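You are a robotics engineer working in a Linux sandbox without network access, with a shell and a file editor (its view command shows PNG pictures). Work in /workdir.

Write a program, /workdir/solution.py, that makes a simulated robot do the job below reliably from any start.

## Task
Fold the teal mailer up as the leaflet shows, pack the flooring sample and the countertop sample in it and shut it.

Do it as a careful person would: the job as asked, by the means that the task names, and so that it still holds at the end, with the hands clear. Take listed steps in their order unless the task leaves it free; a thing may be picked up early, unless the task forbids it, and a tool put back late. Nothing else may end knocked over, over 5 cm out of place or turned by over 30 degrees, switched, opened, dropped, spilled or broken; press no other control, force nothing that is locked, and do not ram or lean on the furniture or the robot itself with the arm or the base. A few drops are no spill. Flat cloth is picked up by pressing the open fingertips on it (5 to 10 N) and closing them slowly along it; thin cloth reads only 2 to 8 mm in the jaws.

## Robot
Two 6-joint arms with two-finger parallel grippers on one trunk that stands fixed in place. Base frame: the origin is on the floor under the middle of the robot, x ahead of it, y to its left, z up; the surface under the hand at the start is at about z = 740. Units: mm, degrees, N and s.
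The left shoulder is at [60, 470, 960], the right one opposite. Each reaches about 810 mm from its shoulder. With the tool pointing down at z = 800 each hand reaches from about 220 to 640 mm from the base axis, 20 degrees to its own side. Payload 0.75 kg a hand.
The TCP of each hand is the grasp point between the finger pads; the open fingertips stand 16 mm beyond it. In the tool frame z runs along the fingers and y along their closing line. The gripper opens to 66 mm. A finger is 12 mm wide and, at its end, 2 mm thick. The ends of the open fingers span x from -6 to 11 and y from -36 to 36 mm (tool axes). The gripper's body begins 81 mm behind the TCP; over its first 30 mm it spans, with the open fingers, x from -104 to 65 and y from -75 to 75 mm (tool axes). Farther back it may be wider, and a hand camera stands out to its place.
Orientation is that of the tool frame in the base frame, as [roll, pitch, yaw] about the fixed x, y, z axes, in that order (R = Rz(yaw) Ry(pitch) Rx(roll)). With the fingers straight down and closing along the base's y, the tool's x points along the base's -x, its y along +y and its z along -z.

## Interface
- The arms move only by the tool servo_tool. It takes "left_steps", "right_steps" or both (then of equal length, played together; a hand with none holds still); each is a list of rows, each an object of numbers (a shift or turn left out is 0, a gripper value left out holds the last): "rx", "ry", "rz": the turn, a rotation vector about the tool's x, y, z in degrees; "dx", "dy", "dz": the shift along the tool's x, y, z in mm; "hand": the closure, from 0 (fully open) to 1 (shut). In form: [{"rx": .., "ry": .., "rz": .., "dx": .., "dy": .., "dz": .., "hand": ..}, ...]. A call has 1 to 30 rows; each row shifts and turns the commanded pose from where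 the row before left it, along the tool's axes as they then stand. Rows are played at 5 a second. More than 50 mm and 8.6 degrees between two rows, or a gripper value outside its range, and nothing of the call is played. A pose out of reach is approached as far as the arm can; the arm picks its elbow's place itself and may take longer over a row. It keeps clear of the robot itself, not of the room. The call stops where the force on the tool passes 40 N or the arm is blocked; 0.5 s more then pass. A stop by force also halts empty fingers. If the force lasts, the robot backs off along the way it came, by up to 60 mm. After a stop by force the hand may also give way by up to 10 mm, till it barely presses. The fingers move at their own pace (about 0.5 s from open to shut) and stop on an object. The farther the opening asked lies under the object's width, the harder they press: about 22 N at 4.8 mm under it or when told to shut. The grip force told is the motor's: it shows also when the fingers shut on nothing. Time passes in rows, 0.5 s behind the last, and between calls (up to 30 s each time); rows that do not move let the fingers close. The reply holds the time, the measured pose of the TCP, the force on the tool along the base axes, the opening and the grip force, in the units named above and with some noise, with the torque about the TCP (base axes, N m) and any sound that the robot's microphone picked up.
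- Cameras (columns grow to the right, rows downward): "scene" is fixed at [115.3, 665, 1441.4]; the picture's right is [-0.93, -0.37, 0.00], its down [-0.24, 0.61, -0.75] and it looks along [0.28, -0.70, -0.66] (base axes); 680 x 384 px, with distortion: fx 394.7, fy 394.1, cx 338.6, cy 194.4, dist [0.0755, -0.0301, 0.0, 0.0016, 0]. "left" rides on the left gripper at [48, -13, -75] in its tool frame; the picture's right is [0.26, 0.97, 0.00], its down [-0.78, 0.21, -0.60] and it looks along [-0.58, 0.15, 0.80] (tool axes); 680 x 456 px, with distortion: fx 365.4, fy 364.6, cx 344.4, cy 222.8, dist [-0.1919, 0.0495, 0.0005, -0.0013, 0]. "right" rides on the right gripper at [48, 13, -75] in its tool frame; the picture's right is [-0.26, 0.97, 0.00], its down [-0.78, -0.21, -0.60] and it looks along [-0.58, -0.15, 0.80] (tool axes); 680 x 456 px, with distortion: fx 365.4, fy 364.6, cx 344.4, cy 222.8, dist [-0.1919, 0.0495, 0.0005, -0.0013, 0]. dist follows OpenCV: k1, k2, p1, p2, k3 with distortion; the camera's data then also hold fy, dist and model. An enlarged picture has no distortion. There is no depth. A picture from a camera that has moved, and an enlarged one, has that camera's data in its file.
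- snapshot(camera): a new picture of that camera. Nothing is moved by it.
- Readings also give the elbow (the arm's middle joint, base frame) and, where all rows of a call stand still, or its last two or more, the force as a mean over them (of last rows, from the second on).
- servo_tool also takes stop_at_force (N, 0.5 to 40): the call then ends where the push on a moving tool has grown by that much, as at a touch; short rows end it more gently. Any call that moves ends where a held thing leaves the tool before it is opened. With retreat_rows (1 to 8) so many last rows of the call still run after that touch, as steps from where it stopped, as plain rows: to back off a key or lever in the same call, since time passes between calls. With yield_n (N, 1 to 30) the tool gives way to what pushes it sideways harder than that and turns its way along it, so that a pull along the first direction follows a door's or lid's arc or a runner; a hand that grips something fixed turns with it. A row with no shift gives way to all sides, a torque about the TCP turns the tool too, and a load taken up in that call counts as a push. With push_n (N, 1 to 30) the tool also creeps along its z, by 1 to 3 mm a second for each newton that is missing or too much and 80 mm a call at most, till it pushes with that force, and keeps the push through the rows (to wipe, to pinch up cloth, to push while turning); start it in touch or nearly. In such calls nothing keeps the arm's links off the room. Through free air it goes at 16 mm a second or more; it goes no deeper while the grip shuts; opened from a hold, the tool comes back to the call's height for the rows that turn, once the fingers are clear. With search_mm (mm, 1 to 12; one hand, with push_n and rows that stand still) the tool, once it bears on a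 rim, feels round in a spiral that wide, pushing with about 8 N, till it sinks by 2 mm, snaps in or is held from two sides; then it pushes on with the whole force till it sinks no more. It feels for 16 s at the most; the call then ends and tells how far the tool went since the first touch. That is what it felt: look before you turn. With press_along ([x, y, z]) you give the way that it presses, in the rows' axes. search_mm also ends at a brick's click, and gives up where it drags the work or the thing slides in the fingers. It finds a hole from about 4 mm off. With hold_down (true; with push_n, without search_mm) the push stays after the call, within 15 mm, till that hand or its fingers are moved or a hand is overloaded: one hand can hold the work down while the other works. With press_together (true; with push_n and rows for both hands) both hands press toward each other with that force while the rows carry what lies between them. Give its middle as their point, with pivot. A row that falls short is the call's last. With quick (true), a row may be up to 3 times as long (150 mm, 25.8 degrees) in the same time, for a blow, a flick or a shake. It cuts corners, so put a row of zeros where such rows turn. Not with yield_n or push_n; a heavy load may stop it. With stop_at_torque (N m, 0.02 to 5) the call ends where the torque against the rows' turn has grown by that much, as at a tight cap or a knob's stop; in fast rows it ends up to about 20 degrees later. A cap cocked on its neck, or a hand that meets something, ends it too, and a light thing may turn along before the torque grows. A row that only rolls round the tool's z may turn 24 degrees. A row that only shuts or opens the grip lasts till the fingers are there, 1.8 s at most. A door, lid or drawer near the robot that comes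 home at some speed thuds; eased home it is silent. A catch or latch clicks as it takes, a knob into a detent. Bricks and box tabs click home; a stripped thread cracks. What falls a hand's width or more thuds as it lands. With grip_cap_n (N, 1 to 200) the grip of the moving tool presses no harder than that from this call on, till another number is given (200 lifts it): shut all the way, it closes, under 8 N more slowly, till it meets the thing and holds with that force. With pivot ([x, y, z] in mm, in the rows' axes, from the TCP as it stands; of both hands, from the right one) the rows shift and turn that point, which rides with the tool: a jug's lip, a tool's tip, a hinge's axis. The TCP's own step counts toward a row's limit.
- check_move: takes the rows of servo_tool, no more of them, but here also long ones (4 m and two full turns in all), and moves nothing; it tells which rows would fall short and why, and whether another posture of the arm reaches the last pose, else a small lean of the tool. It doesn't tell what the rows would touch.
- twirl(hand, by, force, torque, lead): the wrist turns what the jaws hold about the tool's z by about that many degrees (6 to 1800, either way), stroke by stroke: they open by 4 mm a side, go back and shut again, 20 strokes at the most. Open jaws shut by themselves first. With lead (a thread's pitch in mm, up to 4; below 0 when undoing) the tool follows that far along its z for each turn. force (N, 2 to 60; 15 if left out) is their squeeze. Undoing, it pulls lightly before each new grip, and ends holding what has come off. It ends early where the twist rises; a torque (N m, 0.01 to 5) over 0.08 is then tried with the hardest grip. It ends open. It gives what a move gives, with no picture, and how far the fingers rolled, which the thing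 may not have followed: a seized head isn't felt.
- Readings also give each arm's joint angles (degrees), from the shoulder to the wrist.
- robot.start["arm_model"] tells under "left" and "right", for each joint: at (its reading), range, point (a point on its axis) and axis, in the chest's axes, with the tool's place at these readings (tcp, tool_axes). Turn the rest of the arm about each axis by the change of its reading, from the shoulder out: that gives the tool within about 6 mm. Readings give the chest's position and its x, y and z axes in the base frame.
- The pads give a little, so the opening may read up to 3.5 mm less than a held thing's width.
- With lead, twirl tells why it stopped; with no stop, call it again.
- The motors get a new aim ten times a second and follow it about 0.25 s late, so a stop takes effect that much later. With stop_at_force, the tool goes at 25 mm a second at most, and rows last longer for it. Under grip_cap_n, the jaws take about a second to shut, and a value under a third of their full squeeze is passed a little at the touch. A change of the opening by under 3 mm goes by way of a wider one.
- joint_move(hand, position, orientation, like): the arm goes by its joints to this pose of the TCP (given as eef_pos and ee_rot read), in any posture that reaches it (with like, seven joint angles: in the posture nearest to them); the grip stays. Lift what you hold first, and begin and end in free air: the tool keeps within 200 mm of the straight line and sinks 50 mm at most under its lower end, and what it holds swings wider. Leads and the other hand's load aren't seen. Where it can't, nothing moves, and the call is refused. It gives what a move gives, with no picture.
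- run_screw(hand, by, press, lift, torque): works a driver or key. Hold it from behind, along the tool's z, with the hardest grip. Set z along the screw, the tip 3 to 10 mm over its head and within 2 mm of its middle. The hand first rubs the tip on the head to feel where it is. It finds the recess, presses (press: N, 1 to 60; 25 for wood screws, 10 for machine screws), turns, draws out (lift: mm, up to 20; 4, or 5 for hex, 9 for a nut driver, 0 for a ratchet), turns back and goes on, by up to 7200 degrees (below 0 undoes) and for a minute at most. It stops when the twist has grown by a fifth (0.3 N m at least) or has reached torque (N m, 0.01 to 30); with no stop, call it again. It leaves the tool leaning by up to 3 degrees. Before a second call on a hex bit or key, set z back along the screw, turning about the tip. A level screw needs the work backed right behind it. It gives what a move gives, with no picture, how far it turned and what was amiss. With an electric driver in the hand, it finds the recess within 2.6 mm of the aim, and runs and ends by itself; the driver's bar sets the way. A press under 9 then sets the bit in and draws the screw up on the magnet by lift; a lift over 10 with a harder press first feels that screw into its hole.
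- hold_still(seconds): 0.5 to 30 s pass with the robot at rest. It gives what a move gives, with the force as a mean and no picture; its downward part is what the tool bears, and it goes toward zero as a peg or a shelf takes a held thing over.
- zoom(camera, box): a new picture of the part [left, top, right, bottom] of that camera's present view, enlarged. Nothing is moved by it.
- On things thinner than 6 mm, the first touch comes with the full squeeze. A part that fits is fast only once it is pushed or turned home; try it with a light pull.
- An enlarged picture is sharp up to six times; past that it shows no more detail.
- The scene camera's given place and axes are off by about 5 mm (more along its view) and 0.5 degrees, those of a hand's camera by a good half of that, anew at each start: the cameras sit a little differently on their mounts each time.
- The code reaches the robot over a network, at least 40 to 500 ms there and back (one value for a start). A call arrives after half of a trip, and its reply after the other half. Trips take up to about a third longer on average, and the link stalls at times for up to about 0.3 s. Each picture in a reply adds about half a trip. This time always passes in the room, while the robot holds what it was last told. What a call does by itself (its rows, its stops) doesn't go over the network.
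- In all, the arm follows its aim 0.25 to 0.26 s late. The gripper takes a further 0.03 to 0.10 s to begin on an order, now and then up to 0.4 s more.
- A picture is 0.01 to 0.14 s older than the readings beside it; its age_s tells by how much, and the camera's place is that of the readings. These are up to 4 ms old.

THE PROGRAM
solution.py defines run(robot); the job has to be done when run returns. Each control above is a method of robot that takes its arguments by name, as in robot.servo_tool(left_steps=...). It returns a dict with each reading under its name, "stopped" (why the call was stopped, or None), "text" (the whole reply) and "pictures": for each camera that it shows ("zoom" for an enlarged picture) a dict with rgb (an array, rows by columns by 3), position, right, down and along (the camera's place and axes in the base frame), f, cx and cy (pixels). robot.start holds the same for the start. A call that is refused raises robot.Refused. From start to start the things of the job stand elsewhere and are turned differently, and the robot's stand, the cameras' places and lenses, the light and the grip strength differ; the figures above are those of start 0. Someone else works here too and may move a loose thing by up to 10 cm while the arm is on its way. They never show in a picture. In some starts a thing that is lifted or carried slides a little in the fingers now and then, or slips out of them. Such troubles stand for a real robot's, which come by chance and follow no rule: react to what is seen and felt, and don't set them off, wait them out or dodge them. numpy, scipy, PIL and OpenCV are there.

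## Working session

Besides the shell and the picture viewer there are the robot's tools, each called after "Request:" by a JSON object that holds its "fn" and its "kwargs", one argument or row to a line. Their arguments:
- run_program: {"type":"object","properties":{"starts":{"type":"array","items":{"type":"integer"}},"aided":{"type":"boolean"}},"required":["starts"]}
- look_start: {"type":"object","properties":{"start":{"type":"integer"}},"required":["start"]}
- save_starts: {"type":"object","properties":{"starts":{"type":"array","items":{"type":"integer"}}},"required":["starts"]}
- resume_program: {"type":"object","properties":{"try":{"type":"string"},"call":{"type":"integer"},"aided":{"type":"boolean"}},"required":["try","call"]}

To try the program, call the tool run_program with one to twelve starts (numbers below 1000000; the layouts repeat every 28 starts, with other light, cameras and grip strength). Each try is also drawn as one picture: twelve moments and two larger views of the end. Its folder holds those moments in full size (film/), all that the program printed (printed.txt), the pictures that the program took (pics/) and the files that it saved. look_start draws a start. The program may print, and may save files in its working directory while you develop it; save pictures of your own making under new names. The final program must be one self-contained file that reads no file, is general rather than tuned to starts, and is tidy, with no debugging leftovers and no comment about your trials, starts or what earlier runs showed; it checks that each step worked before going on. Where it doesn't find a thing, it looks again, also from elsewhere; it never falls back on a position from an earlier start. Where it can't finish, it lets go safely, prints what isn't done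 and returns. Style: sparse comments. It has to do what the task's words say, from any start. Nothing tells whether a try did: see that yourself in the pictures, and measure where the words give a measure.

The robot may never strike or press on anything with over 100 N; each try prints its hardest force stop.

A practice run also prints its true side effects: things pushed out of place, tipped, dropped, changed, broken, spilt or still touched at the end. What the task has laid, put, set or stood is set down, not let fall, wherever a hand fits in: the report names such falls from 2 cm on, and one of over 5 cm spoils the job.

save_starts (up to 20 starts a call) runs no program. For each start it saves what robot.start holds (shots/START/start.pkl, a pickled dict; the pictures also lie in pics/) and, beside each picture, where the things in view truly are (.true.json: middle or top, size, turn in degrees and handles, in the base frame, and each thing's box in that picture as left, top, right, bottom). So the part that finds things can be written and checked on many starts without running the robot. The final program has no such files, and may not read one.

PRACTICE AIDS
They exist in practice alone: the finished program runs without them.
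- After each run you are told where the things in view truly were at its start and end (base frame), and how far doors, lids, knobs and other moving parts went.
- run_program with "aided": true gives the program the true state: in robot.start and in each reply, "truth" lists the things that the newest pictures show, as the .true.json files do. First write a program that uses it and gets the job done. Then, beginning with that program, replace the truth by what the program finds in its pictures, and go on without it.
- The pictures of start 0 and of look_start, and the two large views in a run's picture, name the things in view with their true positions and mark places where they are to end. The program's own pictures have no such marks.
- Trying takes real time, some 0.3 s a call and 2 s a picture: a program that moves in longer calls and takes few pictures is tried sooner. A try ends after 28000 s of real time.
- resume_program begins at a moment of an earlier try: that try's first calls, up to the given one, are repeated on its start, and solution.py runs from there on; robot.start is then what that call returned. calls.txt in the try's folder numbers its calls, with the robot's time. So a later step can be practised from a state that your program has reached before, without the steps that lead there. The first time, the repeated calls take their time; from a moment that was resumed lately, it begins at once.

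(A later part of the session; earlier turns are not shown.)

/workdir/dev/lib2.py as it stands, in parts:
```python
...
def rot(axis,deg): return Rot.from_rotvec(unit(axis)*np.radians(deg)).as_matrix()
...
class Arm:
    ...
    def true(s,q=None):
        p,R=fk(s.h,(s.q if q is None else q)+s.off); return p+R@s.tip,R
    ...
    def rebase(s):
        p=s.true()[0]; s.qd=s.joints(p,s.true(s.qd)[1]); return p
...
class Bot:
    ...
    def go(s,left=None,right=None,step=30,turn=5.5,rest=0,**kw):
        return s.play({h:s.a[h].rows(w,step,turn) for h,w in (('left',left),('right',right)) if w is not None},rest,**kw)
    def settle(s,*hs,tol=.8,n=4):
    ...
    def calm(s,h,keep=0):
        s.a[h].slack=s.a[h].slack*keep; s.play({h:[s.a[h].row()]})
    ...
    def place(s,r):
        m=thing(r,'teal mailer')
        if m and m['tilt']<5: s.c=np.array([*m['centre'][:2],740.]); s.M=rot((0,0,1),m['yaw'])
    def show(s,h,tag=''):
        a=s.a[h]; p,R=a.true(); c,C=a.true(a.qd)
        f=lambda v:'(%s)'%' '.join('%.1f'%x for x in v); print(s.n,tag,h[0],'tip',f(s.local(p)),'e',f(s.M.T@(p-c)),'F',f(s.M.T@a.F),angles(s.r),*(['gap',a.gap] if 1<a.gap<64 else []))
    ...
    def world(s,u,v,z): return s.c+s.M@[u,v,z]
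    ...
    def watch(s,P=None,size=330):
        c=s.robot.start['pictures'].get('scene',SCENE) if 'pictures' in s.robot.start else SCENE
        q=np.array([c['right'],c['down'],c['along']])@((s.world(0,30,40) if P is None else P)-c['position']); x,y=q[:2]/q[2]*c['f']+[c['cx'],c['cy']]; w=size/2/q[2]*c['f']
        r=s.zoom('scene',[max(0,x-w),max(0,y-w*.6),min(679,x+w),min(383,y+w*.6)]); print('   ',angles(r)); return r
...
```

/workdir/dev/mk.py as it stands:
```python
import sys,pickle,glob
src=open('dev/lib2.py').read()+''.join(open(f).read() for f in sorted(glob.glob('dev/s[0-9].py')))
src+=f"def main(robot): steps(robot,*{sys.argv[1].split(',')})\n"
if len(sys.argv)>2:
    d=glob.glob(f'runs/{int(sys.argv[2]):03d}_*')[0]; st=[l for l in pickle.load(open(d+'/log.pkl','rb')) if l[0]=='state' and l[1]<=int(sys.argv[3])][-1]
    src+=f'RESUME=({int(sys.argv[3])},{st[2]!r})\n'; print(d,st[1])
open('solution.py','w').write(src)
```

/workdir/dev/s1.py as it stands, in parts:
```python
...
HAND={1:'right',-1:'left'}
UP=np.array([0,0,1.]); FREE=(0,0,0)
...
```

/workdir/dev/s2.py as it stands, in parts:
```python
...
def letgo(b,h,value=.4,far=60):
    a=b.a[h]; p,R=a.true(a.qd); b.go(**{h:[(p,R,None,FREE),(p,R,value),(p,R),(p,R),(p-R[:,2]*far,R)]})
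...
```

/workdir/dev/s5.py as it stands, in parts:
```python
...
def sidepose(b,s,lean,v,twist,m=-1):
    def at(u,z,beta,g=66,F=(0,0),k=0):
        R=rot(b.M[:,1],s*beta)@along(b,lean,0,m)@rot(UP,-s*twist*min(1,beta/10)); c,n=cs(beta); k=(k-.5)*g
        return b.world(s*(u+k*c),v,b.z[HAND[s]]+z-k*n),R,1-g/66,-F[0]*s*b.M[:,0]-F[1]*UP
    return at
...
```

```bash
cd /workdir; cat dev/dry.py dev/b3.py dev/lp.py dev/geo.py; cat runs/064_start4/printed.txt; ls runs/064_start4 runs/064_start4/film start0 start0/pics
```

```text
"""python3 dev/dry.py : run solution.py on a kinematic fake; prints per step the least margins"""
import sys,pickle,numpy as np,builtins
sys.path.insert(0,'.'); import solution as S
from scipy.spatial.transform import Rotation as Rot
st=pickle.load(open('shots/4/start.pkl','rb'))
RANGE={h:np.array(st['arm_model'][h]['range'])[[0,1,3,4,5,6]] for h in S.SIDE}
def grid(x,y,z): return np.array([[a,b,c] for a in np.linspace(*x) for b in np.linspace(*y) for c in np.linspace(*z)])
BODY=np.r_[grid((-18,21,3),(-75,75,9),(-105,-72,3)),grid((-104,-38,4),(-25,25,3),(-140,-100,2)),grid((40,65,2),(-10,10,2),(-92,-68,2)),grid((-40,40,3),(-35,35,3),(-230,-111,5))]
FING=np.array([[x*t+5.5*(1-t),s*(33+30*t),16-68*t] for t in np.linspace(0,1,8) for x in(-25,31) for s in(1,-1)])
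class Fake:
    def __init__(s):
        s.start=dict(st); s.start['truth']=[]; s.cmd={}; s.q={}; s.g={}; s.m={}; s.t=0; s.calls=0
    def attach(s,b):
        s.b=b
        for h,a in b.a.items(): s.cmd[h]=a.cmd; s.q[h]=a.q.copy(); s.g[h]=a.grip
    def note(s,k,v):
        if v<s.m.get(k,(1e9,))[0]: s.m[k]=(v,s.b.n)
    def reply(s):
        r=dict(stopped=None,text='t:',truth=[],pictures={'zoom':None,'left':None,'right':None,'scene':None})
        for h in S.SIDE:
            p,R=S.fk(h,s.q[h]); r[h+'_eef_pos']=p; r[h+'_ee_rot']=Rot.from_matrix(R).as_euler('xyz',degrees=True); r[h+'_joint angles']=np.insert(s.q[h],2,0); r[h+'_contact_force']=np.zeros(3); r[h+'_finger_force']=0; r[h+'_finger_gap']=66*(1-s.g[h]) if s.g[h]<1 or not s.cap else 60.
        return r
    cap=False
    def servo_tool(s,left_steps=None,right_steps=None,**kw):
        s.calls+=1; s.cap=kw.get('grip_cap_n',200)<10; W={h:w for h,w in (('left',left_steps),('right',right_steps)) if w}
        for i in range(len(next(iter(W.values())))):
            s.t+=.2
            for h,w in W.items():
                r=w[i]; p,R=s.cmd[h]; d=np.array([r.get(k,0) for k in ('dx','dy','dz')]); t=np.array([r.get(k,0) for k in ('rx','ry','rz')])
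                s.note('row',min(50-np.linalg.norm(d),(8.6-np.linalg.norm(t))*5))
                p=p+R@d; R=R@Rot.from_rotvec(np.radians(t)).as_matrix(); s.cmd[h]=(p,R); s.g[h]=r.get('hand',s.g[h]); a=s.b.a[h]
                s.note(h[0]+'reach',603-np.linalg.norm(p-R[:,2]*199.8-[60,470*S.SIDE[h],960]))
                q=S.ik(h,p,R,s.q[h]); s.note(h[0]+'dq',25-np.abs(q-s.q[h]).max()); lim=np.minimum(q-RANGE[h][:,0],RANGE[h][:,1]-q); s.note(h[0]+'lim%d'%(lim.argmin()+1),lim.min()); s.note(h[0]+'q5',abs(q[4]))
                q=q+S.lag(q)[0]-a.slack*S.lag(q)[1]-a.load; P,Q=a.true(q)
                if P[2]<740: q=a.joints(P+[0,0,740-P[2]],Q)
                s.q[h]=q
            B={}
            for h in S.SIDE:
                p,R=S.fk(h,s.q[h]+s.b.a[h].off); B[h]=p+BODY@R.T
                s.note(h[0]+'low',B[h][:,2].min()-740); p,R=s.cmd[h]; K=p+np.r_[BODY,FING]@R.T; s.note(h[0]+"plate",np.maximum(K[:,0]-175,K[:,2]-830).min())
            s.note('hands',np.linalg.norm(B['left'][:,None]-B['right'],axis=2).min())
        return s.reply()
    def hold_still(s,seconds): s.t+=seconds; return s.reply()
    def zoom(s,**k): return s.reply()
    snapshot=zoom
f=Fake(); real=builtins.print
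S.RESUME=None; b=S.start4(f); b.z=dict(left=0,right=0); f.attach(b); S.print=lambda *a,**k:None; S.DRY=True
LIM=dict(reach=25,dq=5,lim=12,q5=15,low=35,plate=20,hands=35,row=0)
for n in sys.argv[1].split(','):
    f.m={}; t=f.t; c=b.n; getattr(S,'s_'+n)(b)
    real(n,'calls',c,b.n,'%.0fs'%(f.t-t),' '.join('%s=%.0f@%d'%(k,*v) for k,v in f.m.items() if v[0]<[x for j,x in LIM.items() if j in k][0]))
import sys,pickle,glob,numpy as np
exec(open('dev/lib2.py').read())
hs=[h for h in SIDE if h[0] in sys.argv[2]]; lo,hi=int(sys.argv[3]),int(sys.argv[4])
L=pickle.load(open(glob.glob(f'runs/{int(sys.argv[1]):03d}_*')[0]+'/log.pkl','rb'))
f=lambda v,k=1:'(%s)'%' '.join('%.*f'%(k,x) for x in v)
for i,l in enumerate(L):
    if l[0]=='state' and lo<=l[1]<=hi:
        A,c,M=pickle.loads(l[2])[:3]; o=[]
        for h in hs:
            a=Arm.__new__(Arm); vars(a).update(A[h]); o+=[f(M.T@(a.true()[0]-c)),'e'+f(M.T@(a.true()[0]-a.true(a.qd)[0])),'F'+f(M.T@a.F,0),'g%.0f'%a.gap]
            if 'q' in sys.argv[2]: o+=[f(a.q,0),f(a.slack),f(a.qc-a.q)]
        print(l[1],*o,angles(L[i+1][2]) if 'n' not in sys.argv[2] else '')
"""dev/lp.py try [cols w]: montage of logged pictures"""
import sys,pickle,glob
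from PIL import Image
L=pickle.load(open(glob.glob(f'runs/{int(sys.argv[1]):03d}_*')[0]+'/log.pkl','rb'))
ims=[Image.fromarray(l[3]['rgb']) for l in L if l[0] in('zoom','pic')]
cols=int(sys.argv[2]) if len(sys.argv)>2 else 2; w=int(sys.argv[3]) if len(sys.argv)>3 else 600
if len(sys.argv)>4: ims=[ims[int(k)] for k in sys.argv[4].split(',')]
ims=[i.resize((w,int(i.height*w/i.width))) for i in ims]; h=max(i.height for i in ims)
W=Image.new('RGB',(w*cols,h*-(-len(ims)//cols)))
for k,i in enumerate(ims): W.paste(i,(w*(k%cols),h*(k//cols)))
W.save('dev/t.png'); print(len(ims))
import numpy as np, cv2, pickle
from scipy.spatial.transform import Rotation as Rot
np.set_printoptions(precision=1,suppress=True,linewidth=200)
def proj(pic,P):
    P=np.asarray(P,float); C=np.c_[pic['right'],pic['down'],pic['along']]
    q=(P-pic['position'])@C; x=q[...,0]/q[...,2]; y=q[...,1]/q[...,2]
    if 'dist' in pic:
        k1,k2,p1,p2,k3=pic['dist']; r2=x*x+y*y; g=1+k1*r2+k2*r2*r2+k3*r2**3
        x,y=x*g+2*p1*x*y+p2*(r2+2*x*x), y*g+p1*(r2+2*y*y)+2*p2*x*y
    return np.stack([pic['f']*x+pic['cx'],pic.get('fy',pic['f'])*y+pic['cy']],-1)
def ortho(pic,c,yaw,z=743,box=(-250,250,-150,310),s=2):
    u=np.array([np.cos(np.radians(yaw)),np.sin(np.radians(yaw)),0]); v=np.array([-u[1],u[0],0])
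    U,V=np.meshgrid(np.arange(box[0],box[1],1/s),np.arange(box[3],box[2],-1/s))
    P=np.array([c[0],c[1],z])+U[...,None]*u+V[...,None]*v
    m=proj(pic,P).astype(np.float32)
    return cv2.remap(pic['rgb'],m[...,0],m[...,1],cv2.INTER_CUBIC)
from scipy.ndimage import map_coordinates
from scipy.optimize import least_squares
HALF=[(10.5,-121.6),(90,-121.6),(90,-119),(114.5,-118.8),(140.2,-103.5),(140.2,-61),None,(143,-58),(158.3,-58),(158.3,-53.8),(226,-51.2),(226,-43),None,(226,-17),(226,17),None,(226,43),(226,51.2),(158.3,53.8),(158.3,58),(143,58),None,(140.2,61),(140.2,103.5),(114.5,118.5),(100,118.5),None,(100,129),(111,137.3),(122.5,149.5),(136.5,169),(136.5,204),(81.8,225),(81.8,231),(77,231),(77,268),(74.5,277),(70.3,283),(64.6,287.4),(56,290),(0,290)]
def samples(step=4):
    P=[];N=[]
    for a,b in zip(HALF,HALF[1:]):
        if a is None or b is None: continue
        a=np.array(a,float);b=np.array(b,float);L=np.linalg.norm(b-a)
        if L<7: continue
        t=(b-a)/L;n=np.array([t[1],-t[0]]);k=max(1,int((L-3)/step))
        for s in (np.arange(k)+.5)/k*(L-3)+1.5:
            for m in (1,-1): P.append((a+t*s)*[m,1]);N.append(n*[m,1])
    return np.array(P),np.array(N)
def tealness(rgb):
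    f=rgb.astype(np.float32)+6
    return np.log(f[...,1]/f[...,0])
def camfix(pic,x):
    R=Rot.from_rotvec(np.radians(x[3:6])).as_matrix()
    q=dict(pic); q['position']=pic['position']+x[:3]
    C=np.c_[pic['right'],pic['down'],pic['along']]; u,_,vt=np.linalg.svd(C); C=R@u@vt
    q['right'],q['down'],q['along']=C.T
    return q
def fitcam(pic,c,yaw,x=None,ztop=742.6):
    P,N=samples(); a=np.radians(yaw); M=np.array([[np.cos(a),np.sin(a),0],[-np.sin(a),np.cos(a),0]])
    W=P@M+[c[0],c[1],ztop]; Nw=N@M
    T=cv2.GaussianBlur(tealness(pic['rgb']),(0,0),.8); V=cv2.GaussianBlur(pic['rgb'].astype(np.float32).mean(2),(0,0),.8)
    h,w=T.shape; x=np.zeros(6) if x is None else x
    for rad in (45,35,25,15,10,6,4,3,3):
        q=camfix(pic,x); p=proj(q,W); t=proj(q,W+np.cross([0,0,1],Nw))-p; t/=np.linalg.norm(t,axis=1)[:,None]
        n=np.c_[t[:,1],-t[:,0]]; n*=np.sign(((proj(q,W+Nw)-p)*n).sum(1))[:,None]
        s=np.arange(-rad-4,rad+4.1,.5); S=p[:,None]+n[:,None]*s[None,:,None]
        t=map_coordinates(T,[S[...,1],S[...,0]],order=1,cval=np.nan); v=map_coordinates(V,[S[...,1],S[...,0]],order=1,cval=np.nan)
        g=t[:,6:-10]-t[:,10:-6]; ok=(t[:,:-16]>.5)&(t[:,16:]<.35)&(v[:,16:]>.85*v[:,:-16])
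        g=np.where(ok,np.nan_to_num(g),0); k=g.argmax(1); good=g.max(1)>.12
        E=(p+n*s[8:-8][k][:,None])[good]; n=n[good]; Wg=W[good]
        f=lambda x: np.r_[((proj(camfix(pic,x),Wg)-E)*n).sum(1),x[:3]/(8 if rad<12 else 1),x[3:]/5]
        r=least_squares(f,x,loss='cauchy',f_scale=max(.7,rad/5)); x=r.x
    fitcam.last=(Wg,E,n,np.nonzero(good)[0],r.fun[:-6])
    return x,good.sum(),np.median(np.abs(r.fun[:-6]))
def fk(side,q):
    """q degrees (6). returns tcp, R, joint points, joint axes"""
    sg=1 if side=='left' else -1
    q=np.radians(q); Rz=lambda a:Rot.from_rotvec([0,0,a]).as_matrix(); Ry=lambda a:Rot.from_rotvec([0,a,0]).as_matrix(); Rx=lambda a:Rot.from_rotvec([a,0,0]).as_matrix()
    p=np.array([60,470*sg,960.]); P=[];A=[]
    R=Rz(-sg*q[0]); P.append(p);A.append(np.array([0,0,-sg*1.]))
    P.append(p);A.append(R[:,1]); R=R@Ry(q[1]); p=p+R@[59.55,0,300]
    P.append(p);A.append(R[:,1]); R=R@Ry(q[2]-np.pi/2); p=p+R@[300,0,0]
    P.append(p);A.append(-sg*R[:,0]); R=R@Rx(-sg*q[3])
    P.append(p);A.append(R[:,1]); R=R@Ry(q[4])
    P.append(p);A.append(-sg*R[:,0]); R=R@Rx(-sg*q[5]); p=p+R@[199.8,0,0]
    return p,R@np.array([[0,0,1],[0,1,0],[-1,0,0.]]),np.array(P),np.array(A)

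def rays(pic,px):
    px=np.asarray(px,float).reshape(-1,1,2); K=np.array([[pic['f'],0,pic['cx']],[0,pic.get('fy',pic['f']),pic['cy']],[0,0,1]])
    n=cv2.undistortPointsIter(px,K,np.asarray(pic.get('dist',np.zeros(5)),float),None,None,(3,50,1e-9)).reshape(-1,2)
    return np.c_[n,np.ones(len(n))]@np.array([pic['right'],pic['down'],pic['along']])
def onplane(pic,px,z):
    d=rays(pic,px); return pic['position']+d*((z-pic['position'][2])/d[:,2])[:,None]
def toolcam(pic,r,h):
    p=np.array(r[h+'_eef_pos']); R=Rot.from_euler('xyz',r[h+'_ee_rot'],degrees=True).as_matrix()
    o=dict(pic); o['position']=R.T@(pic['position']-p)
    for k in ('right','down','along'): o[k]=R.T@pic[k]
    return o
def ik(side,p,R,near):
    sg=1 if side=='left' else -1
    w=p-R[:,2]*199.8-[60,470*sg,960]; a=np.arctan2(w[1],w[0]); r=np.hypot(w[0],w[1]); L1=np.hypot(59.55,300); off=np.arctan2(59.55,300)
    d=np.hypot(r,w[2]); e=np.arccos(np.clip((d*d-L1*L1-9e4)/(600*L1),-1,1))
    q2=np.arctan2(r,w[2])-np.arctan2(300*np.sin(e),L1+300*np.cos(e))-off; q3=e+off
    B=Rot.from_euler('ZY',[a,q2+q3-np.pi/2]).as_matrix(); M=B.T@R@np.array([[0,0,1],[0,1,0],[-1,0,0.]]).T
    b=np.arccos(np.clip(M[0,0],-1,1)); a4=np.arctan2(M[1,0],-M[2,0]); a6=np.arctan2(M[0,1],M[0,2])
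    c=[np.degrees([-sg*a,q2,q3,-sg*x,y,-sg*z]) for x,y,z in ((a4,b,a6),(a4+np.pi,-b,a6+np.pi))]
    c=[near+(k-near+180)%360-180 for k in c]
    return min(c,key=lambda k:np.abs(k-near).sum())
== lid from call 181
183 firm l tip (-90.7 19.7 42.2) e (-2.3 -0.7 1.5) F (0.6 -2.9 17.1) M302,25,741/-75/0 bw=92 fw=90 lbe=90 lfe=101 rbe=102 rfe=100 gap 2.2
186 lid r tip (-5.4 183.5 150.9) e (-0.4 0.0 4.0) F (7.1 -12.1 0.3) M303,25,741/-75/0 bw=92 fw=90 l=-58 lbe=89 lfe=101 rbe=102 tf=-4
187 lid r tip (95.5 56.1 215.4) e (0.5 -0.5 -1.3) F (-6.2 9.4 -0.5) M303,25,741/-75/0 bw=92 fw=90 l=-33 lbe=89 lfe=101 rbe=102 tf=-2
== p1R from call 187
188 start r tip (212.3 -7.8 28.8) e (-2.4 0.2 4.1) F (1.8 -6.1 4.2) M303,25,741/-75/0 bw=92 fw=90 l=-33 lbe=89 lfe=101 riw=10
189 lift r tip (192.8 -7.2 26.3) e (-0.9 0.8 2.6) F (3.0 -6.6 4.0) M303,25,741/-75/0 bw=92 fw=90 lbe=89 lfe=101 rfe=100 riw=12 rwt=1
190 lift r tip (164.8 -8.7 84.1) e (-0.7 -0.7 1.7) F (1.6 -1.9 -6.3) M303,25,742/-75/0 bw=92 fw=90 lbe=89 lfe=101 rfe=100 riw=21 row=21 rwt=9
191 lift r tip (103.0 -8.0 126.5) e (-1.4 -0.0 1.9) F (1.9 -0.2 -4.5) M303,25,741/-75/0 bw=92 fw=90 lbe=89 lfe=101 rfe=100 riw=20 row=62 rwt=8
192 lift r tip (66.9 -8.0 132.7) e (-1.1 0.0 3.0) F (5.1 -6.3 1.3) M303,25,741/-75/0 bw=92 fw=90 lbe=89 lfe=101 rfe=100 riw=19 row=82 rwt=7
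194 up r tip (208.4 -9.4 109.0) e (-1.3 -1.4 1.4) F (-2.0 7.5 -5.1) M303,25,741/-75/0 bw=92 fw=90 l=-33 lbe=89 lfe=101 riw=12 row=44 rwt=1
== p2R from call 194
195 round r tip (210.5 -8.9 58.9) e (-2.7 -0.9 2.3) F (0.2 2.8 4.8) M303,25,741/-75/0 bw=92 fw=90 l=-33 lbe=89 lfe=101 riw=12 row=44 rwt=1 gap 20.1
196 over r tip (113.7 -9.4 91.1) e (-1.5 -1.4 2.2) F (4.1 -4.6 3.2) M303,25,741/-75/0 bw=92 lbe=89 lfe=101 rbe=102 rfe=100 riw=14 row=85 rwt=3 gap 41.7
197 over r tip (86.5 -8.8 78.9) e (1.0 -0.8 0.3) F (7.9 -7.1 3.5) M303,25,741/-75/0 bw=92 lbe=89 lfe=101 rbe=102 rfe=100 riw=28 row=91 rwt=27 gap 41.1
198 over r tip (75.2 -7.5 58.2) e (-0.2 0.5 3.7) F (6.2 -6.3 7.9) M303,25,741/-75/0 bw=92 lbe=90 lfe=101 rbe=103 rfe=102 riw=36 row=91 rwt=59 gap 41.5
== stR from call 198
199 staple r tip (74.5 -6.6 48.1) e (-0.9 1.4 4.5) F (5.8 -5.5 5.1) M303,25,741/-75/0 bw=91 fw=90 lbe=90 lfe=101 rbe=102 rfe=100 riw=54 row=91 rwt=63 gap 40.4
200 staple r tip (73.1 -8.2 19.3) e (-1.9 -0.2 2.9) F (8.3 -6.4 3.1) M303,25,741/-75/0 bw=91 fw=90 lbe=90 lfe=101 rbe=100 rfe=99 riw=83 row=90 rwt=64 gap 40.2
  !! 201 stopped in row 4 (right hand): the held thing left the tool; the commanded pose is now the measured one []
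203 staple r tip (83.6 -9.3 16.2) e (1.1 -1.3 1.8) F (-8.9 7.5 -4.4) M303,25,741/-75/0 bw=91 fw=90 lbe=89 lfe=101 rbe=91 rfe=91 riw=103 row=89 rwt=62 gap 25.7
204 staple r tip (89.8 -9.3 15.4) e (2.3 -1.3 1.0) F (-9.0 7.2 -4.8) M304,25,742/-75/0 bw=91 fw=90 lbe=89 lfe=101 rbe=90 rfe=90 riw=115 row=90 rwt=63 gap 15.5
205 staple r tip (90.6 -10.5 16.0) e (0.6 -2.5 1.6) F (-10.8 7.6 -0.1) M303,22,742/-75/0 bw=91 fw=90 lbe=88 lfe=101 rbe=90 rfe=90 riw=117 row=90 rwt=63 gap 8.5
    M303,22,742/-75/0 bw=91 fw=90 lbe=88 lfe=101 rbe=90 rfe=90 riw=117 row=90 rwt=63
207 off r tip (92.5 -21.5 95.0) e (2.5 -2.4 1.4) F (1.0 -0.4 -5.0) M306,22,742/-73/0 bw=91 lbe=87 lfe=101 low=1 rbe=89 rfe=90 riw=66 row=52 rwt=35 gap 26.4
== end 207
real 156
runs/064_start4:
calls.txt
film
film.png
log.pkl
pics
printed.txt
solution.py

runs/064_start4/film:
00_372s.png
01_372s.png
02_393s.png
03_393s.png
04_393s.png
05_416s.png
06_416s.png
07_438s.png
08_438s.png
09_438s.png
10_446s.png
11_446s.png

start0:
pics

start0/pics:
000_left.json
000_left.png
000_right.json
000_right.png
000_scene.json
000_scene.png
```

View /workdir/start0/pics/000_scene.png

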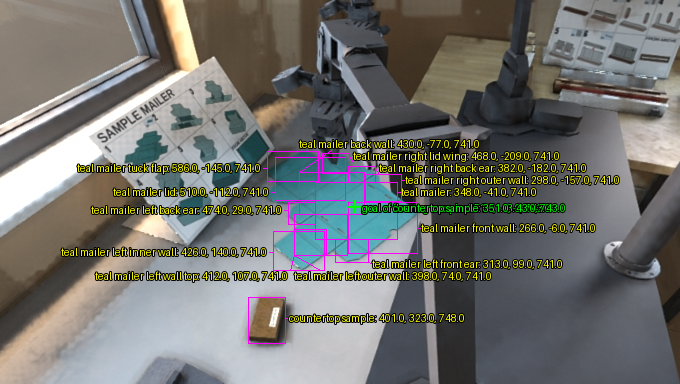

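```bash
cd /workdir; for t in 053 055 059; do echo "--- $t"; grep -E "over|staple|pinch|round|off" runs/${t}_*/printed.txt | cut -c1-220 | tail -16; done; python3 - <<'E'
import pickle
L=pickle.load(open('runs/064_start4/log.pkl','rb'))
g=[l for l in L if l[0]=='go']
r=g[-3][2]
for t in r['truth']:
    if 'mailer' in t['name']: print({k:v for k,v in t.items() if k not in('box',)})
E
```

```text
--- 053
174 pinch l tip (-89.5 91.9 37.6) e (-3.5 2.3 -2.6) F (-1.6 0.0 6.2) M353,2,741/-90/0 fw=82 lbe=87 lfe=100 lwt=1 rbe=102 rfe=85 gap 2.1
191 over r tip (113.8 -2.7 90.2) e (-1.7 2.3 0.6) F (5.3 -3.7 0.8) M346,1,743/-88/1 bw=88 lbe=89 lfe=103 low=2 lwt=1 rbe=102 rfe=88 riw=18 row=83 rwt=4 gap 42.1
192 over r tip (85.8 -2.0 79.4) e (0.4 3.0 0.7) F (9.3 -4.2 3.9) M346,1,743/-88/1 bw=88 lbe=89 lfe=103 low=2 lwt=1 rbe=102 rfe=93 riw=33 row=91 rwt=24 gap 41.5
193 over r tip (73.6 -1.8 56.2) e (-1.9 3.2 1.5) F (6.7 -5.1 4.1) M346,1,742/-88/0 bw=88 lbe=89 lfe=102 low=1 lwt=1 rbe=102 rfe=93 riw=32 row=91 rwt=66 gap 42.0
195 staple r tip (73.7 -0.5 47.3) e (-1.7 4.5 3.6) F (9.4 -4.2 9.1) M346,1,741/-88/0 bw=88 lbe=89 lfe=103 low=1 lwt=1 rbe=102 rfe=94 riw=38 row=91 rwt=76 gap 41.4
196 staple r tip (74.3 0.0 38.7) e (0.0 0.0 0.0) F (-5.8 5.6 0.7) M346,1,741/-88/0 bw=88 fw=82 lbe=90 lfe=103 low=1 lwt=1 rbe=102 rfe=95 riw=50 row=91 rwt=78 gap 40.6
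197 staple r tip (78.3 -0.1 36.0) e (-4.2 4.9 15.5) F (11.2 -6.3 4.1) M348,2,742/-87/0 bw=88 fw=82 lbe=89 lfe=103 low=1 lwt=1 rbe=96 rfe=94 riw=72 row=90 rwt=79 gap 25.6
198 staple r tip (83.9 -0.3 34.8) e (-3.6 4.7 14.3) F (-7.9 4.5 -1.2) M348,2,742/-88/0 bw=88 lbe=89 lfe=103 low=1 lwt=1 rbe=90 rfe=89 riw=89 row=89 rwt=79 gap 15.8
199 staple r tip (84.6 -0.5 35.6) e (-5.4 4.5 15.1) F (-6.9 4.3 -3.4) M348,2,742/-88/0 bw=88 lbe=89 lfe=103 low=1 lwt=1 rbe=89 rfe=89 riw=93 row=89 rwt=77 gap 14.4
201 off r tip (87.1 -13.9 113.8) e (-2.9 2.2 14.0) F (-0.1 -0.2 -5.1) M344,-2,750/-89/5 bw=87 lbe=88 lfe=105 low=5 lwt=1 rbe=89 rfe=88 riw=49 row=52 rwt=45 gap 26.0
--- 055
194 staple r tip (73.7 -1.4 45.3) e (-1.7 3.6 1.6) F (8.2 -5.4 4.3) M346,1,742/-87/0 bw=88 lbe=89 lfe=103 low=1 lwt=1 rbe=102 rfe=95 riw=41 row=91 rwt=77 gap 41.6
195 staple r tip (72.1 -0.9 18.2) e (-2.9 4.1 1.6) F (8.4 -4.5 4.6) M346,1,741/-87/0 bw=88 fw=82 lbe=89 lfe=103 low=1 lwt=1 rbe=97 rfe=94 riw=70 row=90 rwt=78 gap 40.0
198 staple r tip (80.0 -1.1 18.3) e (-2.5 3.9 3.7) F (-7.6 5.6 -1.7) M345,1,742/-88/0 bw=88 fw=82 lbe=89 lfe=104 low=1 lwt=1 rbe=91 rfe=89 riw=86 row=89 rwt=76 gap 25.6
200 staple r tip (86.0 -2.9 16.7) e (-1.5 2.1 2.1) F (-7.4 4.0 -2.0) M345,3,743/-89/1 bw=88 fw=82 lbe=90 lfe=103 low=1 lwt=1 rbe=90 rfe=90 riw=108 row=90 rwt=70 gap 15.3
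201 staple r tip (87.2 -3.3 16.9) e (-2.8 1.7 2.3) F (-11.6 6.2 -0.2) M344,1,743/-89/1 bw=88 fw=82 lbe=89 lfe=102 low=1 lwt=1 rbe=90 rfe=90 riw=111 row=90 rwt=69 gap 8.4
203 off r tip (89.7 -17.0 91.9) e (-0.3 -0.9 -1.9) F (0.9 -0.6 -5.0) M344,-4,751/-88/6 bw=86 lbe=87 lfe=102 low=6 lwt=1 rbe=89 rfe=88 riw=64 row=64 rwt=43 gap 26.6
--- 059
142 pinch l tip (-58.7 -51.5 29.1) e (-3.7 6.0 -1.7) F (-5.1 3.7 4.3) M313,-3,742/-92/0 fw=89 lfe=172 rbe=102 rfe=100 gap 6.3
171 pinch l tip (-87.0 104.4 27.7) e (0.0 0.8 1.5) F (9.9 9.6 0.2) M305,24,742/-75/0 fw=90 lfe=101 rbe=102 riw=10 gap 2.3
185 over r tip (115.0 -6.0 90.3) e (-0.5 -1.0 0.7) F (4.3 -3.8 2.3) M250,15,742/-76/1 bw=31 fw=92 lfe=101 rbe=102 rfe=100 riw=16 row=84 rwt=4 gap 42.3
186 over r tip (88.1 -5.2 77.8) e (2.6 -0.2 -0.8) F (8.0 -5.4 3.6) M250,16,742/-76/0 bw=31 fw=92 lfe=101 rbe=102 rfe=100 riw=28 row=91 rwt=28 gap 41.8
187 over r tip (74.7 -4.3 58.7) e (-0.8 0.7 4.2) F (7.3 -4.7 9.4) M250,16,741/-76/0 bw=31 fw=92 lfe=101 rbe=102 rfe=100 riw=32 row=91 rwt=62 gap 42.4
188 staple r tip (75.1 -3.3 47.3) e (-0.3 1.7 3.8) F (6.2 -3.3 5.1) M250,16,742/-76/0 bw=31 fw=91 lfe=101 rbe=102 rfe=100 riw=54 row=90 rwt=66 gap 41.3
189 staple r tip (74.1 -5.0 18.1) e (-0.9 0.0 1.7) F (7.1 -5.3 2.6) M251,15,741/-76/0 bw=31 fw=91 lfe=101 rbe=95 rfe=98 riw=83 row=90 rwt=66 gap 40.4
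190 staple r tip (81.8 -3.5 16.8) e (-0.7 1.5 2.4) F (-6.0 2.7 -4.2) M251,15,742/-75/0 bw=31 fw=91 lfe=101 rbe=92 rfe=92 riw=98 row=89 rwt=66 gap 25.7
191 staple r tip (88.1 -3.8 15.6) e (0.6 1.2 1.2) F (-6.9 3.4 -4.3) M251,15,742/-75/0 bw=31 fw=91 lfe=101 rbe=90 rfe=90 riw=110 row=90 rwt=66 gap 15.3
192 staple r tip (88.9 -4.0 16.7) e (-1.1 1.0 2.3) F (-11.0 4.7 0.5) M251,14,742/-75/0 bw=31 fw=91 lfe=101 rbe=90 rfe=90 riw=114 row=90 rwt=66 gap 8.2
194 off r tip (90.8 -17.5 92.5) e (0.8 -1.4 -1.1) F (0.0 0.2 -4.3) M253,11,741/-73/0 bw=31 fw=92 l=-1 lbe=90 lfe=101 low=1 rbe=90 rfe=90 riw=63 row=52 rwt=38 gap 26.1
{'name': 'teal mailer', 'centre': [304.0, 25.0, 742.0], 'size': [186.0, 113.0, 3.0], 'yaw': -75.0, 'tilt': 0, 'foot_top_z': [740.0, 743.0]}
{'name': 'teal mailer inside', 'top': [307.0, 26.0, 743.0], 'size': [142.0, 86.0], 'yaw': -75.0}
{'name': 'teal mailer right outer wall', 'centre': [328.0, -65.0, 775.0], 'moves': 'turns', 'axis': [-0.97, -0.26, 0.0], 'pivot': [328.0, -65.0, 742.0], 'now': 90.1, 'shut_open': [90.0, 0.0]}
{'name': 'teal mailer right inner wall', 'centre': [326.0, -58.0, 778.0], 'handles': [[325.0, -57.0, 754.0]], 'moves': 'turns', 'axis': [-0.97, -0.26, 0.0], 'pivot': [326.0, -59.0, 810.0], 'now': 114.9, 'shut_open': [90.0, 0.0]}
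{'name': 'teal mailer right front ear', 'centre': [296.0, -70.0, 773.0], 'handles': [[315.0, -65.0, 769.0]], 'moves': 'turns', 'axis': [0.0, 0.0, 1.0], 'pivot': [272.0, -77.0, 775.0], 'now': 90.2, 'shut_open': [90.0, 0.0]}
{'name': 'teal mailer left back ear', 'centre': [310.0, 120.0, 772.0], 'handles': [[291.0, 115.0, 768.0]], 'moves': 'turns', 'axis': [-0.02, 0.0, 1.0], 'pivot': [334.0, 126.0, 775.0], 'now': 89.1, 'shut_open': [90.0, 0.0]}
{'name': 'teal mailer right wall top', 'centre': [327.0, -62.0, 808.0], 'moves': 'turns', 'axis': [-0.97, -0.26, 0.0], 'pivot': [328.0, -65.0, 807.0], 'now': 62.6, 'shut_open': [90.0, 0.0]}
{'name': 'teal mailer right back ear', 'centre': [356.0, -54.0, 772.0], 'handles': [[338.0, -59.0, 768.0]], 'moves': 'turns', 'axis': [0.02, 0.0, -1.0], 'pivot': [381.0, -48.0, 775.0], 'now': 90.2, 'shut_open': [90.0, 0.0]}
{'name': 'teal mailer left front ear', 'centre': [251.0, 99.0, 773.0], 'handles': [[270.0, 100.0, 769.0]], 'moves': 'turns', 'axis': [0.0, 0.0, -1.0], 'pivot': [226.0, 97.0, 775.0], 'now': 100.7, 'shut_open': [90.0, 0.0]}
{'name': 'teal mailer left outer wall', 'centre': [271.0, 146.0, 742.0], 'moves': 'turns', 'axis': [0.97, 0.26, 0.0], 'pivot': [279.0, 115.0, 741.0], 'now': 0.1, 'shut_open': [90.0, 0.0]}
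{'name': 'teal mailer left lid wing', 'centre': [357.0, 149.0, 854.0], 'handles': [[356.0, 174.0, 863.0]], 'moves': 'turns', 'axis': [0.5, 0.14, 0.85], 'pivot': [362.0, 125.0, 852.0], 'now': 0.4, 'shut_open': [90.0, 0.0]}
{'name': 'teal mailer left wall top', 'centre': [262.0, 181.0, 742.0], 'moves': 'turns', 'axis': [0.97, 0.26, 0.0], 'pivot': [263.0, 178.0, 742.0], 'now': 0.4, 'shut_open': [90.0, 0.0]}
{'name': 'teal mailer back wall', 'centre': [357.0, 39.0, 774.0], 'moves': 'turns', 'axis': [0.26, -0.97, 0.0], 'pivot': [358.0, 39.0, 742.0], 'now': 91.2, 'shut_open': [90.0, 0.0]}
{'name': 'teal mailer front wall', 'centre': [249.0, 10.0, 774.0], 'moves': 'turns', 'axis': [-0.26, 0.97, 0.0], 'pivot': [249.0, 10.0, 742.0], 'now': 90.1, 'shut_open': [90.0, 0.0]}
```

```bash
cd /workdir; python3 dev/lp.py 64 1 900
```

```text
1
```

View /workdir/dev/t.png

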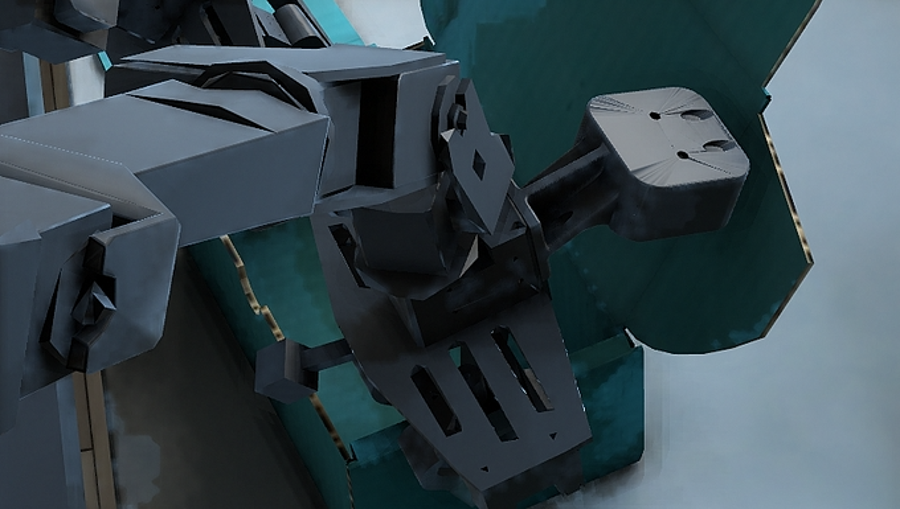

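```bash
cd /workdir
cat > dev/s9.py <<'E'
def ease(b,h,by,down=7):
    a=b.a[h]; p=a.rebase(); R=a.true(a.qd)[1]; T=rot(b.M[:,0],-by); H=b.world(0,56.6,1.5)
    b.go(**{h:[(H+T@(p-H),T@R,None,-down*UP)]},step=1.5); b.settle(h); b.calm(h); b.show(h,'eased')
def s_x1(b):
    ease(b,'left',3.5)
    s=1; b.place(b.r); h=HAND[s]; at=sidepose(b,s,8,-8,0,1); I=lambda u,z,beta,g,F=(0,0):at(u,z,beta,g,F,1)
    for way in ([I(80,99,22,42,(2,1)),I(68,90,22,36,(2,2))],[I(64,78,20,34,(2,2)),I(63,66,20,33,(2,3))],[I(63,56,16,33,(2,3))],[I(62,44,10,33,(2,3))],[I(60,22,0,35,(2,2))],[I(70,20,0,25,(2,0))],[I(80,20,0,15)],[(*I(85,20,0,10)[:2],1,FREE)]):
        b.go(**{h:way},step=4,rest=1,grip_cap_n=200); b.show(h,'staple')
    letgo(b,h,.6,80); b.show(h,'off'); b.watch()
E
python3 dev/mk.py x1 64 196
```

```text
runs/064_start4 196
```

Request:
{"fn": "resume_program", "kwargs": {
  "try": "064_start4",
  "call": 196,
  "aided": true
}}

```text
start 4: the program ran to its end; ended at 449 s after 12 calls; force stops 0; side effects: mailer left back ear is still touched; picture: runs/065_start4/film.png
truly, at the start (base frame, mm): teal mailer middle [339.0, 38.0, 741.0], turned -89.0 degrees; flooring sample middle [428.0, -337.0, 748.0], turned 99.0 degrees; teal mailer inside top [343.0, 38.0, 743.0], turned -89.0 degrees; countertop sample middle [332.0, 350.0, 748.0], turned 54.0 degrees; teal mailer left back ear middle [425.0, 155.0, 741.0], turned to 0.0 degrees (shut 90.0, open 0.0); teal mailer left wall top middle [337.0, 200.0, 741.0], turned to 0.0 degrees (shut 90.0, open 0.0); teal mailer left inner wall middle [336.0, 235.0, 741.0], turned to 0.0 degrees (shut 90.0, open 0.0); teal mailer left outer wall middle [337.0, 164.0, 741.0], turned to -0.0 degrees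 (shut 90.0, open 0.0); teal mailer left lid wing middle [514.0, 147.0, 741.0], turned to 0.0 degrees (shut 90.0, open 0.0); teal mailer right wall top middle [341.0, -124.0, 741.0], turned to 0.0 degrees (shut 90.0, open 0.0); teal mailer back wall middle [428.0, 40.0, 741.0], turned to -0.0 degrees (shut 90.0, open 0.0); teal mailer right outer wall middle [341.0, -88.0, 741.0], turned to -0.0 degrees (shut 90.0, open 0.0); teal mailer right inner wall middle [342.0, -159.0, 741.0], turned to 0.0 degrees (shut 90.0, open 0.0); teal mailer left front ear middle [250.0, 152.0, 741.0], turned to -0.0 degrees (shut 90.0, open 0.0); teal mailer lid middle [515.0, 41.0, 741.0], turned to -0.0 degrees (shut 90.0, open 0.0); teal mailer right front ear middle [253.0, -78.0, 741.0], turned to -0.0 degrees (shut 90.0, open 0.0)
truly, at the end (base frame, mm): teal mailer middle [304.0, 26.0, 741.0], turned -75.0 degrees; flooring sample middle [428.0, -337.0, 748.0], turned 99.0 degrees; teal mailer inside top [308.0, 27.0, 743.0], turned -75.0 degrees; countertop sample middle [332.0, 350.0, 748.0], turned 54.0 degrees; teal mailer left back ear middle [311.0, 122.0, 773.0], turned to 88.2 degrees (shut 90.0, open 0.0); teal mailer right wall top middle [328.0, -61.0, 808.0], turned to 69.5 degrees (shut 90.0, open 0.0); teal mailer left front ear middle [251.0, 100.0, 772.0], turned to 100.6 degrees (shut 90.0, open 0.0); teal mailer left outer wall middle [271.0, 147.0, 742.0], turned to 0.1 degrees (shut 90.0, open 0.0); teal mailer right inner wall middle [327.0, -57.0, 777.0], turned to 109.1 degrees (shut 90.0, open 0.0); teal mailer right front ear middle [298.0, -69.0, 772.0], turned to 89.5 degrees (shut 90.0, open 0.0); teal mailer right outer wall middle [329.0,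 -64.0, 774.0], turned to 89.9 degrees (shut 90.0, open 0.0); teal mailer left lid wing middle [361.0, 151.0, 853.0], turned to 0.4 degrees (shut 90.0, open 0.0); teal mailer left wall top middle [262.0, 182.0, 742.0], turned to 0.4 degrees (shut 90.0, open 0.0); teal mailer back wall middle [359.0, 41.0, 774.0], turned to 89.2 degrees (shut 90.0, open 0.0); teal mailer right lid wing middle [417.0, -53.0, 853.0], turned to 0.4 degrees (shut 90.0, open 0.0); teal mailer front wall middle [250.0, 11.0, 774.0], turned to 90.4 degrees (shut 90.0, open 0.0)
truly, parts that move: teal mailer left back ear turns from 90 (shut) to 0 (open) degrees: 0 at the start, 0 to 89.9 on the way, 88.2 at the end; teal mailer left wall top turns from 90 (shut) to 0 (open) degrees: 0 at the start, 0 to 0.5 on the way, 0.4 at the end; teal mailer left inner wall turns from 90 (shut) to 0 (open) degrees: 0 at the start, 0 to 0 on the way, -0 at the end; teal mailer left outer wall turns from 90 (shut) to 0 (open) degrees: -0 at the start, -0 to 0.1 on the way, 0.1 at the end; teal mailer left lid wing turns from 90 (shut) to 0 (open) degrees: 0 at the start, 0 to 0.4 on the way, 0.4 at the end; teal mailer right wall top turns from 90 (shut) to 0 (open) degrees: 0 at the start, -0.1 to 98 on the way, 69.5 at the end; teal mailer back wall turns from 90 (shut) to 0 (open) degrees: -0 at the start, -0 to 92.4 on the way, 89.2 at the end; teal mailer right outer wall turns from 90 (shut) to 0 (open) degrees: -0 at the start, -0 to 90.7 on the way, 89.9 at the end
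== x1 from call 196
198 eased l tip (-90.6 25.0 43.8) e (-0.3 -0.3 -0.3) F (1.6 -0.9 5.0) M303,25,741/-75/0 bw=89 lbe=89 lfe=101 rbe=102 rfe=100 riw=14 row=85 rwt=3 gap 2.2
199 staple r tip (84.4 -7.3 81.3) e (-0.3 0.7 1.6) F (5.0 -3.5 3.5) M303,26,741/-75/0 bw=89 lbe=89 lfe=101 rbe=102 rfe=100 riw=26 row=91 rwt=24 gap 35.1
200 staple r tip (76.0 -7.8 59.9) e (-2.5 0.2 3.1) F (1.1 -0.2 6.9) M303,26,741/-75/0 bw=89 lbe=89 lfe=101 rbe=102 rfe=100 riw=27 row=90 rwt=68 gap 33.4
201 staple r tip (78.1 -8.1 50.7) e (-0.8 -0.1 2.9) F (5.8 -5.6 5.7) M303,26,741/-75/0 bw=89 lbe=89 lfe=101 rbe=102 rfe=100 riw=26 row=89 rwt=90 gap 32.6
202 staple r tip (76.2 -7.8 40.4) e (-2.1 0.2 2.8) F (5.8 -6.7 5.1) M303,26,741/-75/0 bw=89 fw=90 lbe=89 lfe=101 rbe=92 rfe=93 riw=34 row=89 rwt=98 gap 33.0
203 staple r tip (75.5 -8.6 21.1) e (-2.0 -0.6 2.7) F (5.6 -5.9 3.4) M303,26,741/-75/0 bw=89 fw=90 lbe=89 lfe=101 rbe=90 rfe=91 riw=52 row=89 rwt=98 gap 35.2
204 staple r tip (79.4 -7.3 20.5) e (-3.1 0.7 4.1) F (-7.5 5.3 -3.1) M303,27,741/-75/0 bw=89 fw=90 lbe=90 lfe=101 rbe=90 rfe=90 riw=61 row=89 rwt=98 gap 28.2
205 staple r tip (84.4 -6.2 22.6) e (-3.1 1.8 6.2) F (-9.4 6.4 -2.7) M304,26,742/-75/0 bw=89 fw=90 lbe=88 lfe=101 rbe=90 rfe=90 riw=91 row=89 rwt=79 gap 16.8
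206 staple r tip (87.8 -6.0 23.4) e (-2.2 2.0 7.0) F (-7.5 5.4 -4.0) M304,26,741/-75/0 bw=89 fw=90 lbe=88 lfe=101 rbe=90 rfe=90 riw=109 row=90 rwt=71 gap 8.4
207 off r tip (90.7 -20.8 96.6) e (0.7 -1.7 0.9) F (1.1 0.0 -4.8) M304,26,741/-75/0 bw=89 lbe=88 lfe=101 rbe=90 rfe=90 riw=109 row=90 rwt=70 gap 26.7
    M304,26,741/-75/0 bw=89 lbe=88 lfe=101 rbe=90 rfe=90 riw=109 row=90 rwt=70
== end 208
real 45
```

```bash
cd /workdir; python3 - <<'E'
import pickle
L=pickle.load(open('runs/065_start4/log.pkl','rb'))
g=[l for l in L if l[0]=='go']
for l in g:
    r=l[2]; print([k for k in r if not k.startswith(('left','right','chest'))], r.get('sound'))
print(g[-3][2]['text']); print(g[-2][2]['text'])
for t in g[-1][2]['truth']:
    if 'right' in t['name']: print({k:v for k,v in t.items() if k not in('box',)})
E
cat runs/065_start4/calls.txt | tail -14; python3 dev/lp.py 65 1 900
```

```text
['stopped', 'text', 't', 'truth'] None
['stopped', 'text', 't', 'truth'] None
['stopped', 'text', 't', 'truth'] None
['stopped', 'text', 't', 'truth'] None
['stopped', 'text', 't', 'truth'] None
['stopped', 'text', 't', 'truth'] None
['stopped', 'text', 't', 'truth'] None
['stopped', 'text', 't', 'truth'] None
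['stopped', 'text', 't', 'truth'] None
['stopped', 'text', 't', 'truth'] None
['stopped', 'text', 't', 'truth'] None
t: 444.7
left_eef_pos: [300.9, 129.9, 798.6]
left_ee_rot: [179.2, 37.6, -163.3]
left_contact_force: [0.0, -2.1, 3.7]
left_wrist_torque: [-0.03, -0.01, 0.02]
left_finger_gap: 2.2
left_finger_force: 23.6
left_joint angles: [71.7, 30.9, 0.0, 109.2, -50.3, 52.4, 124.9]
left_elbow: [124.8, 277.7, 1188.1]
right_eef_pos: [319.0, -54.6, 784.2]
right_ee_rot: [177.8, 9.2, -168.5]
right_contact_force: [3.8, 10.7, -2.7]
right_wrist_torque: [0.05, 0.15, -0.02]
right_finger_gap: 16.8
right_finger_force: 7.8
right_joint angles: [60.3, 36.4, 0.0, 91.6, -7.7, 44.5, 53.8]
right_elbow: [172.5, -273.9, 1166.2]
right joints allow a turn about the tool's z of: [120.0, -230.0]
chest position: [0.1, 0.1, 960.0]
chest axes: [[1.0, 0.0, 0.0], [0.0, 1.0, 0.0], [0.0, 0.0, 1.0]]
t: 446.3
left_eef_pos: [300.9, 129.9, 798.6]
left_ee_rot: [179.2, 37.6, -163.3]
left_contact_force: [0.3, -1.6, 3.6]
left_wrist_torque: [-0.04, -0.02, -0.02]
left_finger_gap: 2.2
left_finger_force: 24.1
left_joint angles: [71.7, 30.9, 0.0, 109.2, -50.3, 52.4, 124.9]
left_elbow: [124.8, 277.7, 1188.1]
right_eef_pos: [320.1, -57.9, 784.9]
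right_ee_rot: [177.9, 9.2, -168.2]
right_contact_force: [3.3, 8.7, -4.0]
right_wrist_torque: [0.05, -0.14, 0.04]
right_finger_gap: 8.4
right_finger_force: 24.4
right_joint angles: [60.0, 36.1, 0.0, 92.2, -7.8, 44.4, 53.2]
right_elbow: [171.4, -275.2, 1166.7]
right joints allow a turn about the tool's z of: [120.0, -230.0]
chest position: [0.1, 0.1, 960.0]
chest axes: [[1.0, 0.0, 0.0], [0.0, 1.0, 0.0], [0.0, 0.0, 1.0]]
{'name': 'teal mailer right wall top', 'centre': [328.0, -61.0, 808.0], 'moves': 'turns', 'axis': [-0.96, -0.26, 0.0], 'pivot': [329.0, -64.0, 807.0], 'now': 69.5, 'shut_open': [90.0, 0.0]}
{'name': 'teal mailer right inner wall', 'centre': [327.0, -57.0, 777.0], 'handles': [[327.0, -57.0, 753.0]], 'moves': 'turns', 'axis': [-0.96, -0.26, 0.0], 'pivot': [327.0, -58.0, 809.0], 'now': 109.2, 'shut_open': [90.0, 0.0]}
{'name': 'teal mailer right front ear', 'centre': [298.0, -69.0, 772.0], 'handles': [[317.0, -64.0, 768.0]], 'moves': 'turns', 'axis': [0.01, 0.0, 1.0], 'pivot': [274.0, -76.0, 775.0], 'now': 89.5, 'shut_open': [90.0, 0.0]}
{'name': 'teal mailer right outer wall', 'centre': [329.0, -64.0, 774.0], 'moves': 'turns', 'axis': [-0.96, -0.26, 0.0], 'pivot': [329.0, -64.0, 742.0], 'now': 89.9, 'shut_open': [90.0, 0.0]}
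{'name': 'teal mailer right back ear', 'centre': [359.0, -53.0, 773.0], 'handles': [[340.0, -58.0, 769.0]], 'moves': 'turns', 'axis': [-0.01, 0.0, -1.0], 'pivot': [383.0, -46.0, 775.0], 'now': 89.5, 'shut_open': [90.0, 0.0]}
{'name': 'teal mailer right lid wing', 'centre': [417.0, -53.0, 853.0], 'handles': [[429.0, -75.0, 862.0]], 'moves': 'turns', 'axis': [-0.53, -0.14, -0.84], 'pivot': [410.0, -30.0, 851.0], 'now': 0.4, 'shut_open': [90.0, 0.0]}
195 421.4 s servo_tool
196 427.4 s servo_tool
197 428.8 s servo_tool
198 429.7 s servo_tool
199 432.9 s servo_tool
200 435.8 s servo_tool
201 437.3 s servo_tool
202 438.8 s servo_tool
203 441.3 s servo_tool
204 442.8 s servo_tool
205 444.7 s servo_tool
206 446.3 s servo_tool
207 448.7 s servo_tool
208 448.9 s zoom
1
```

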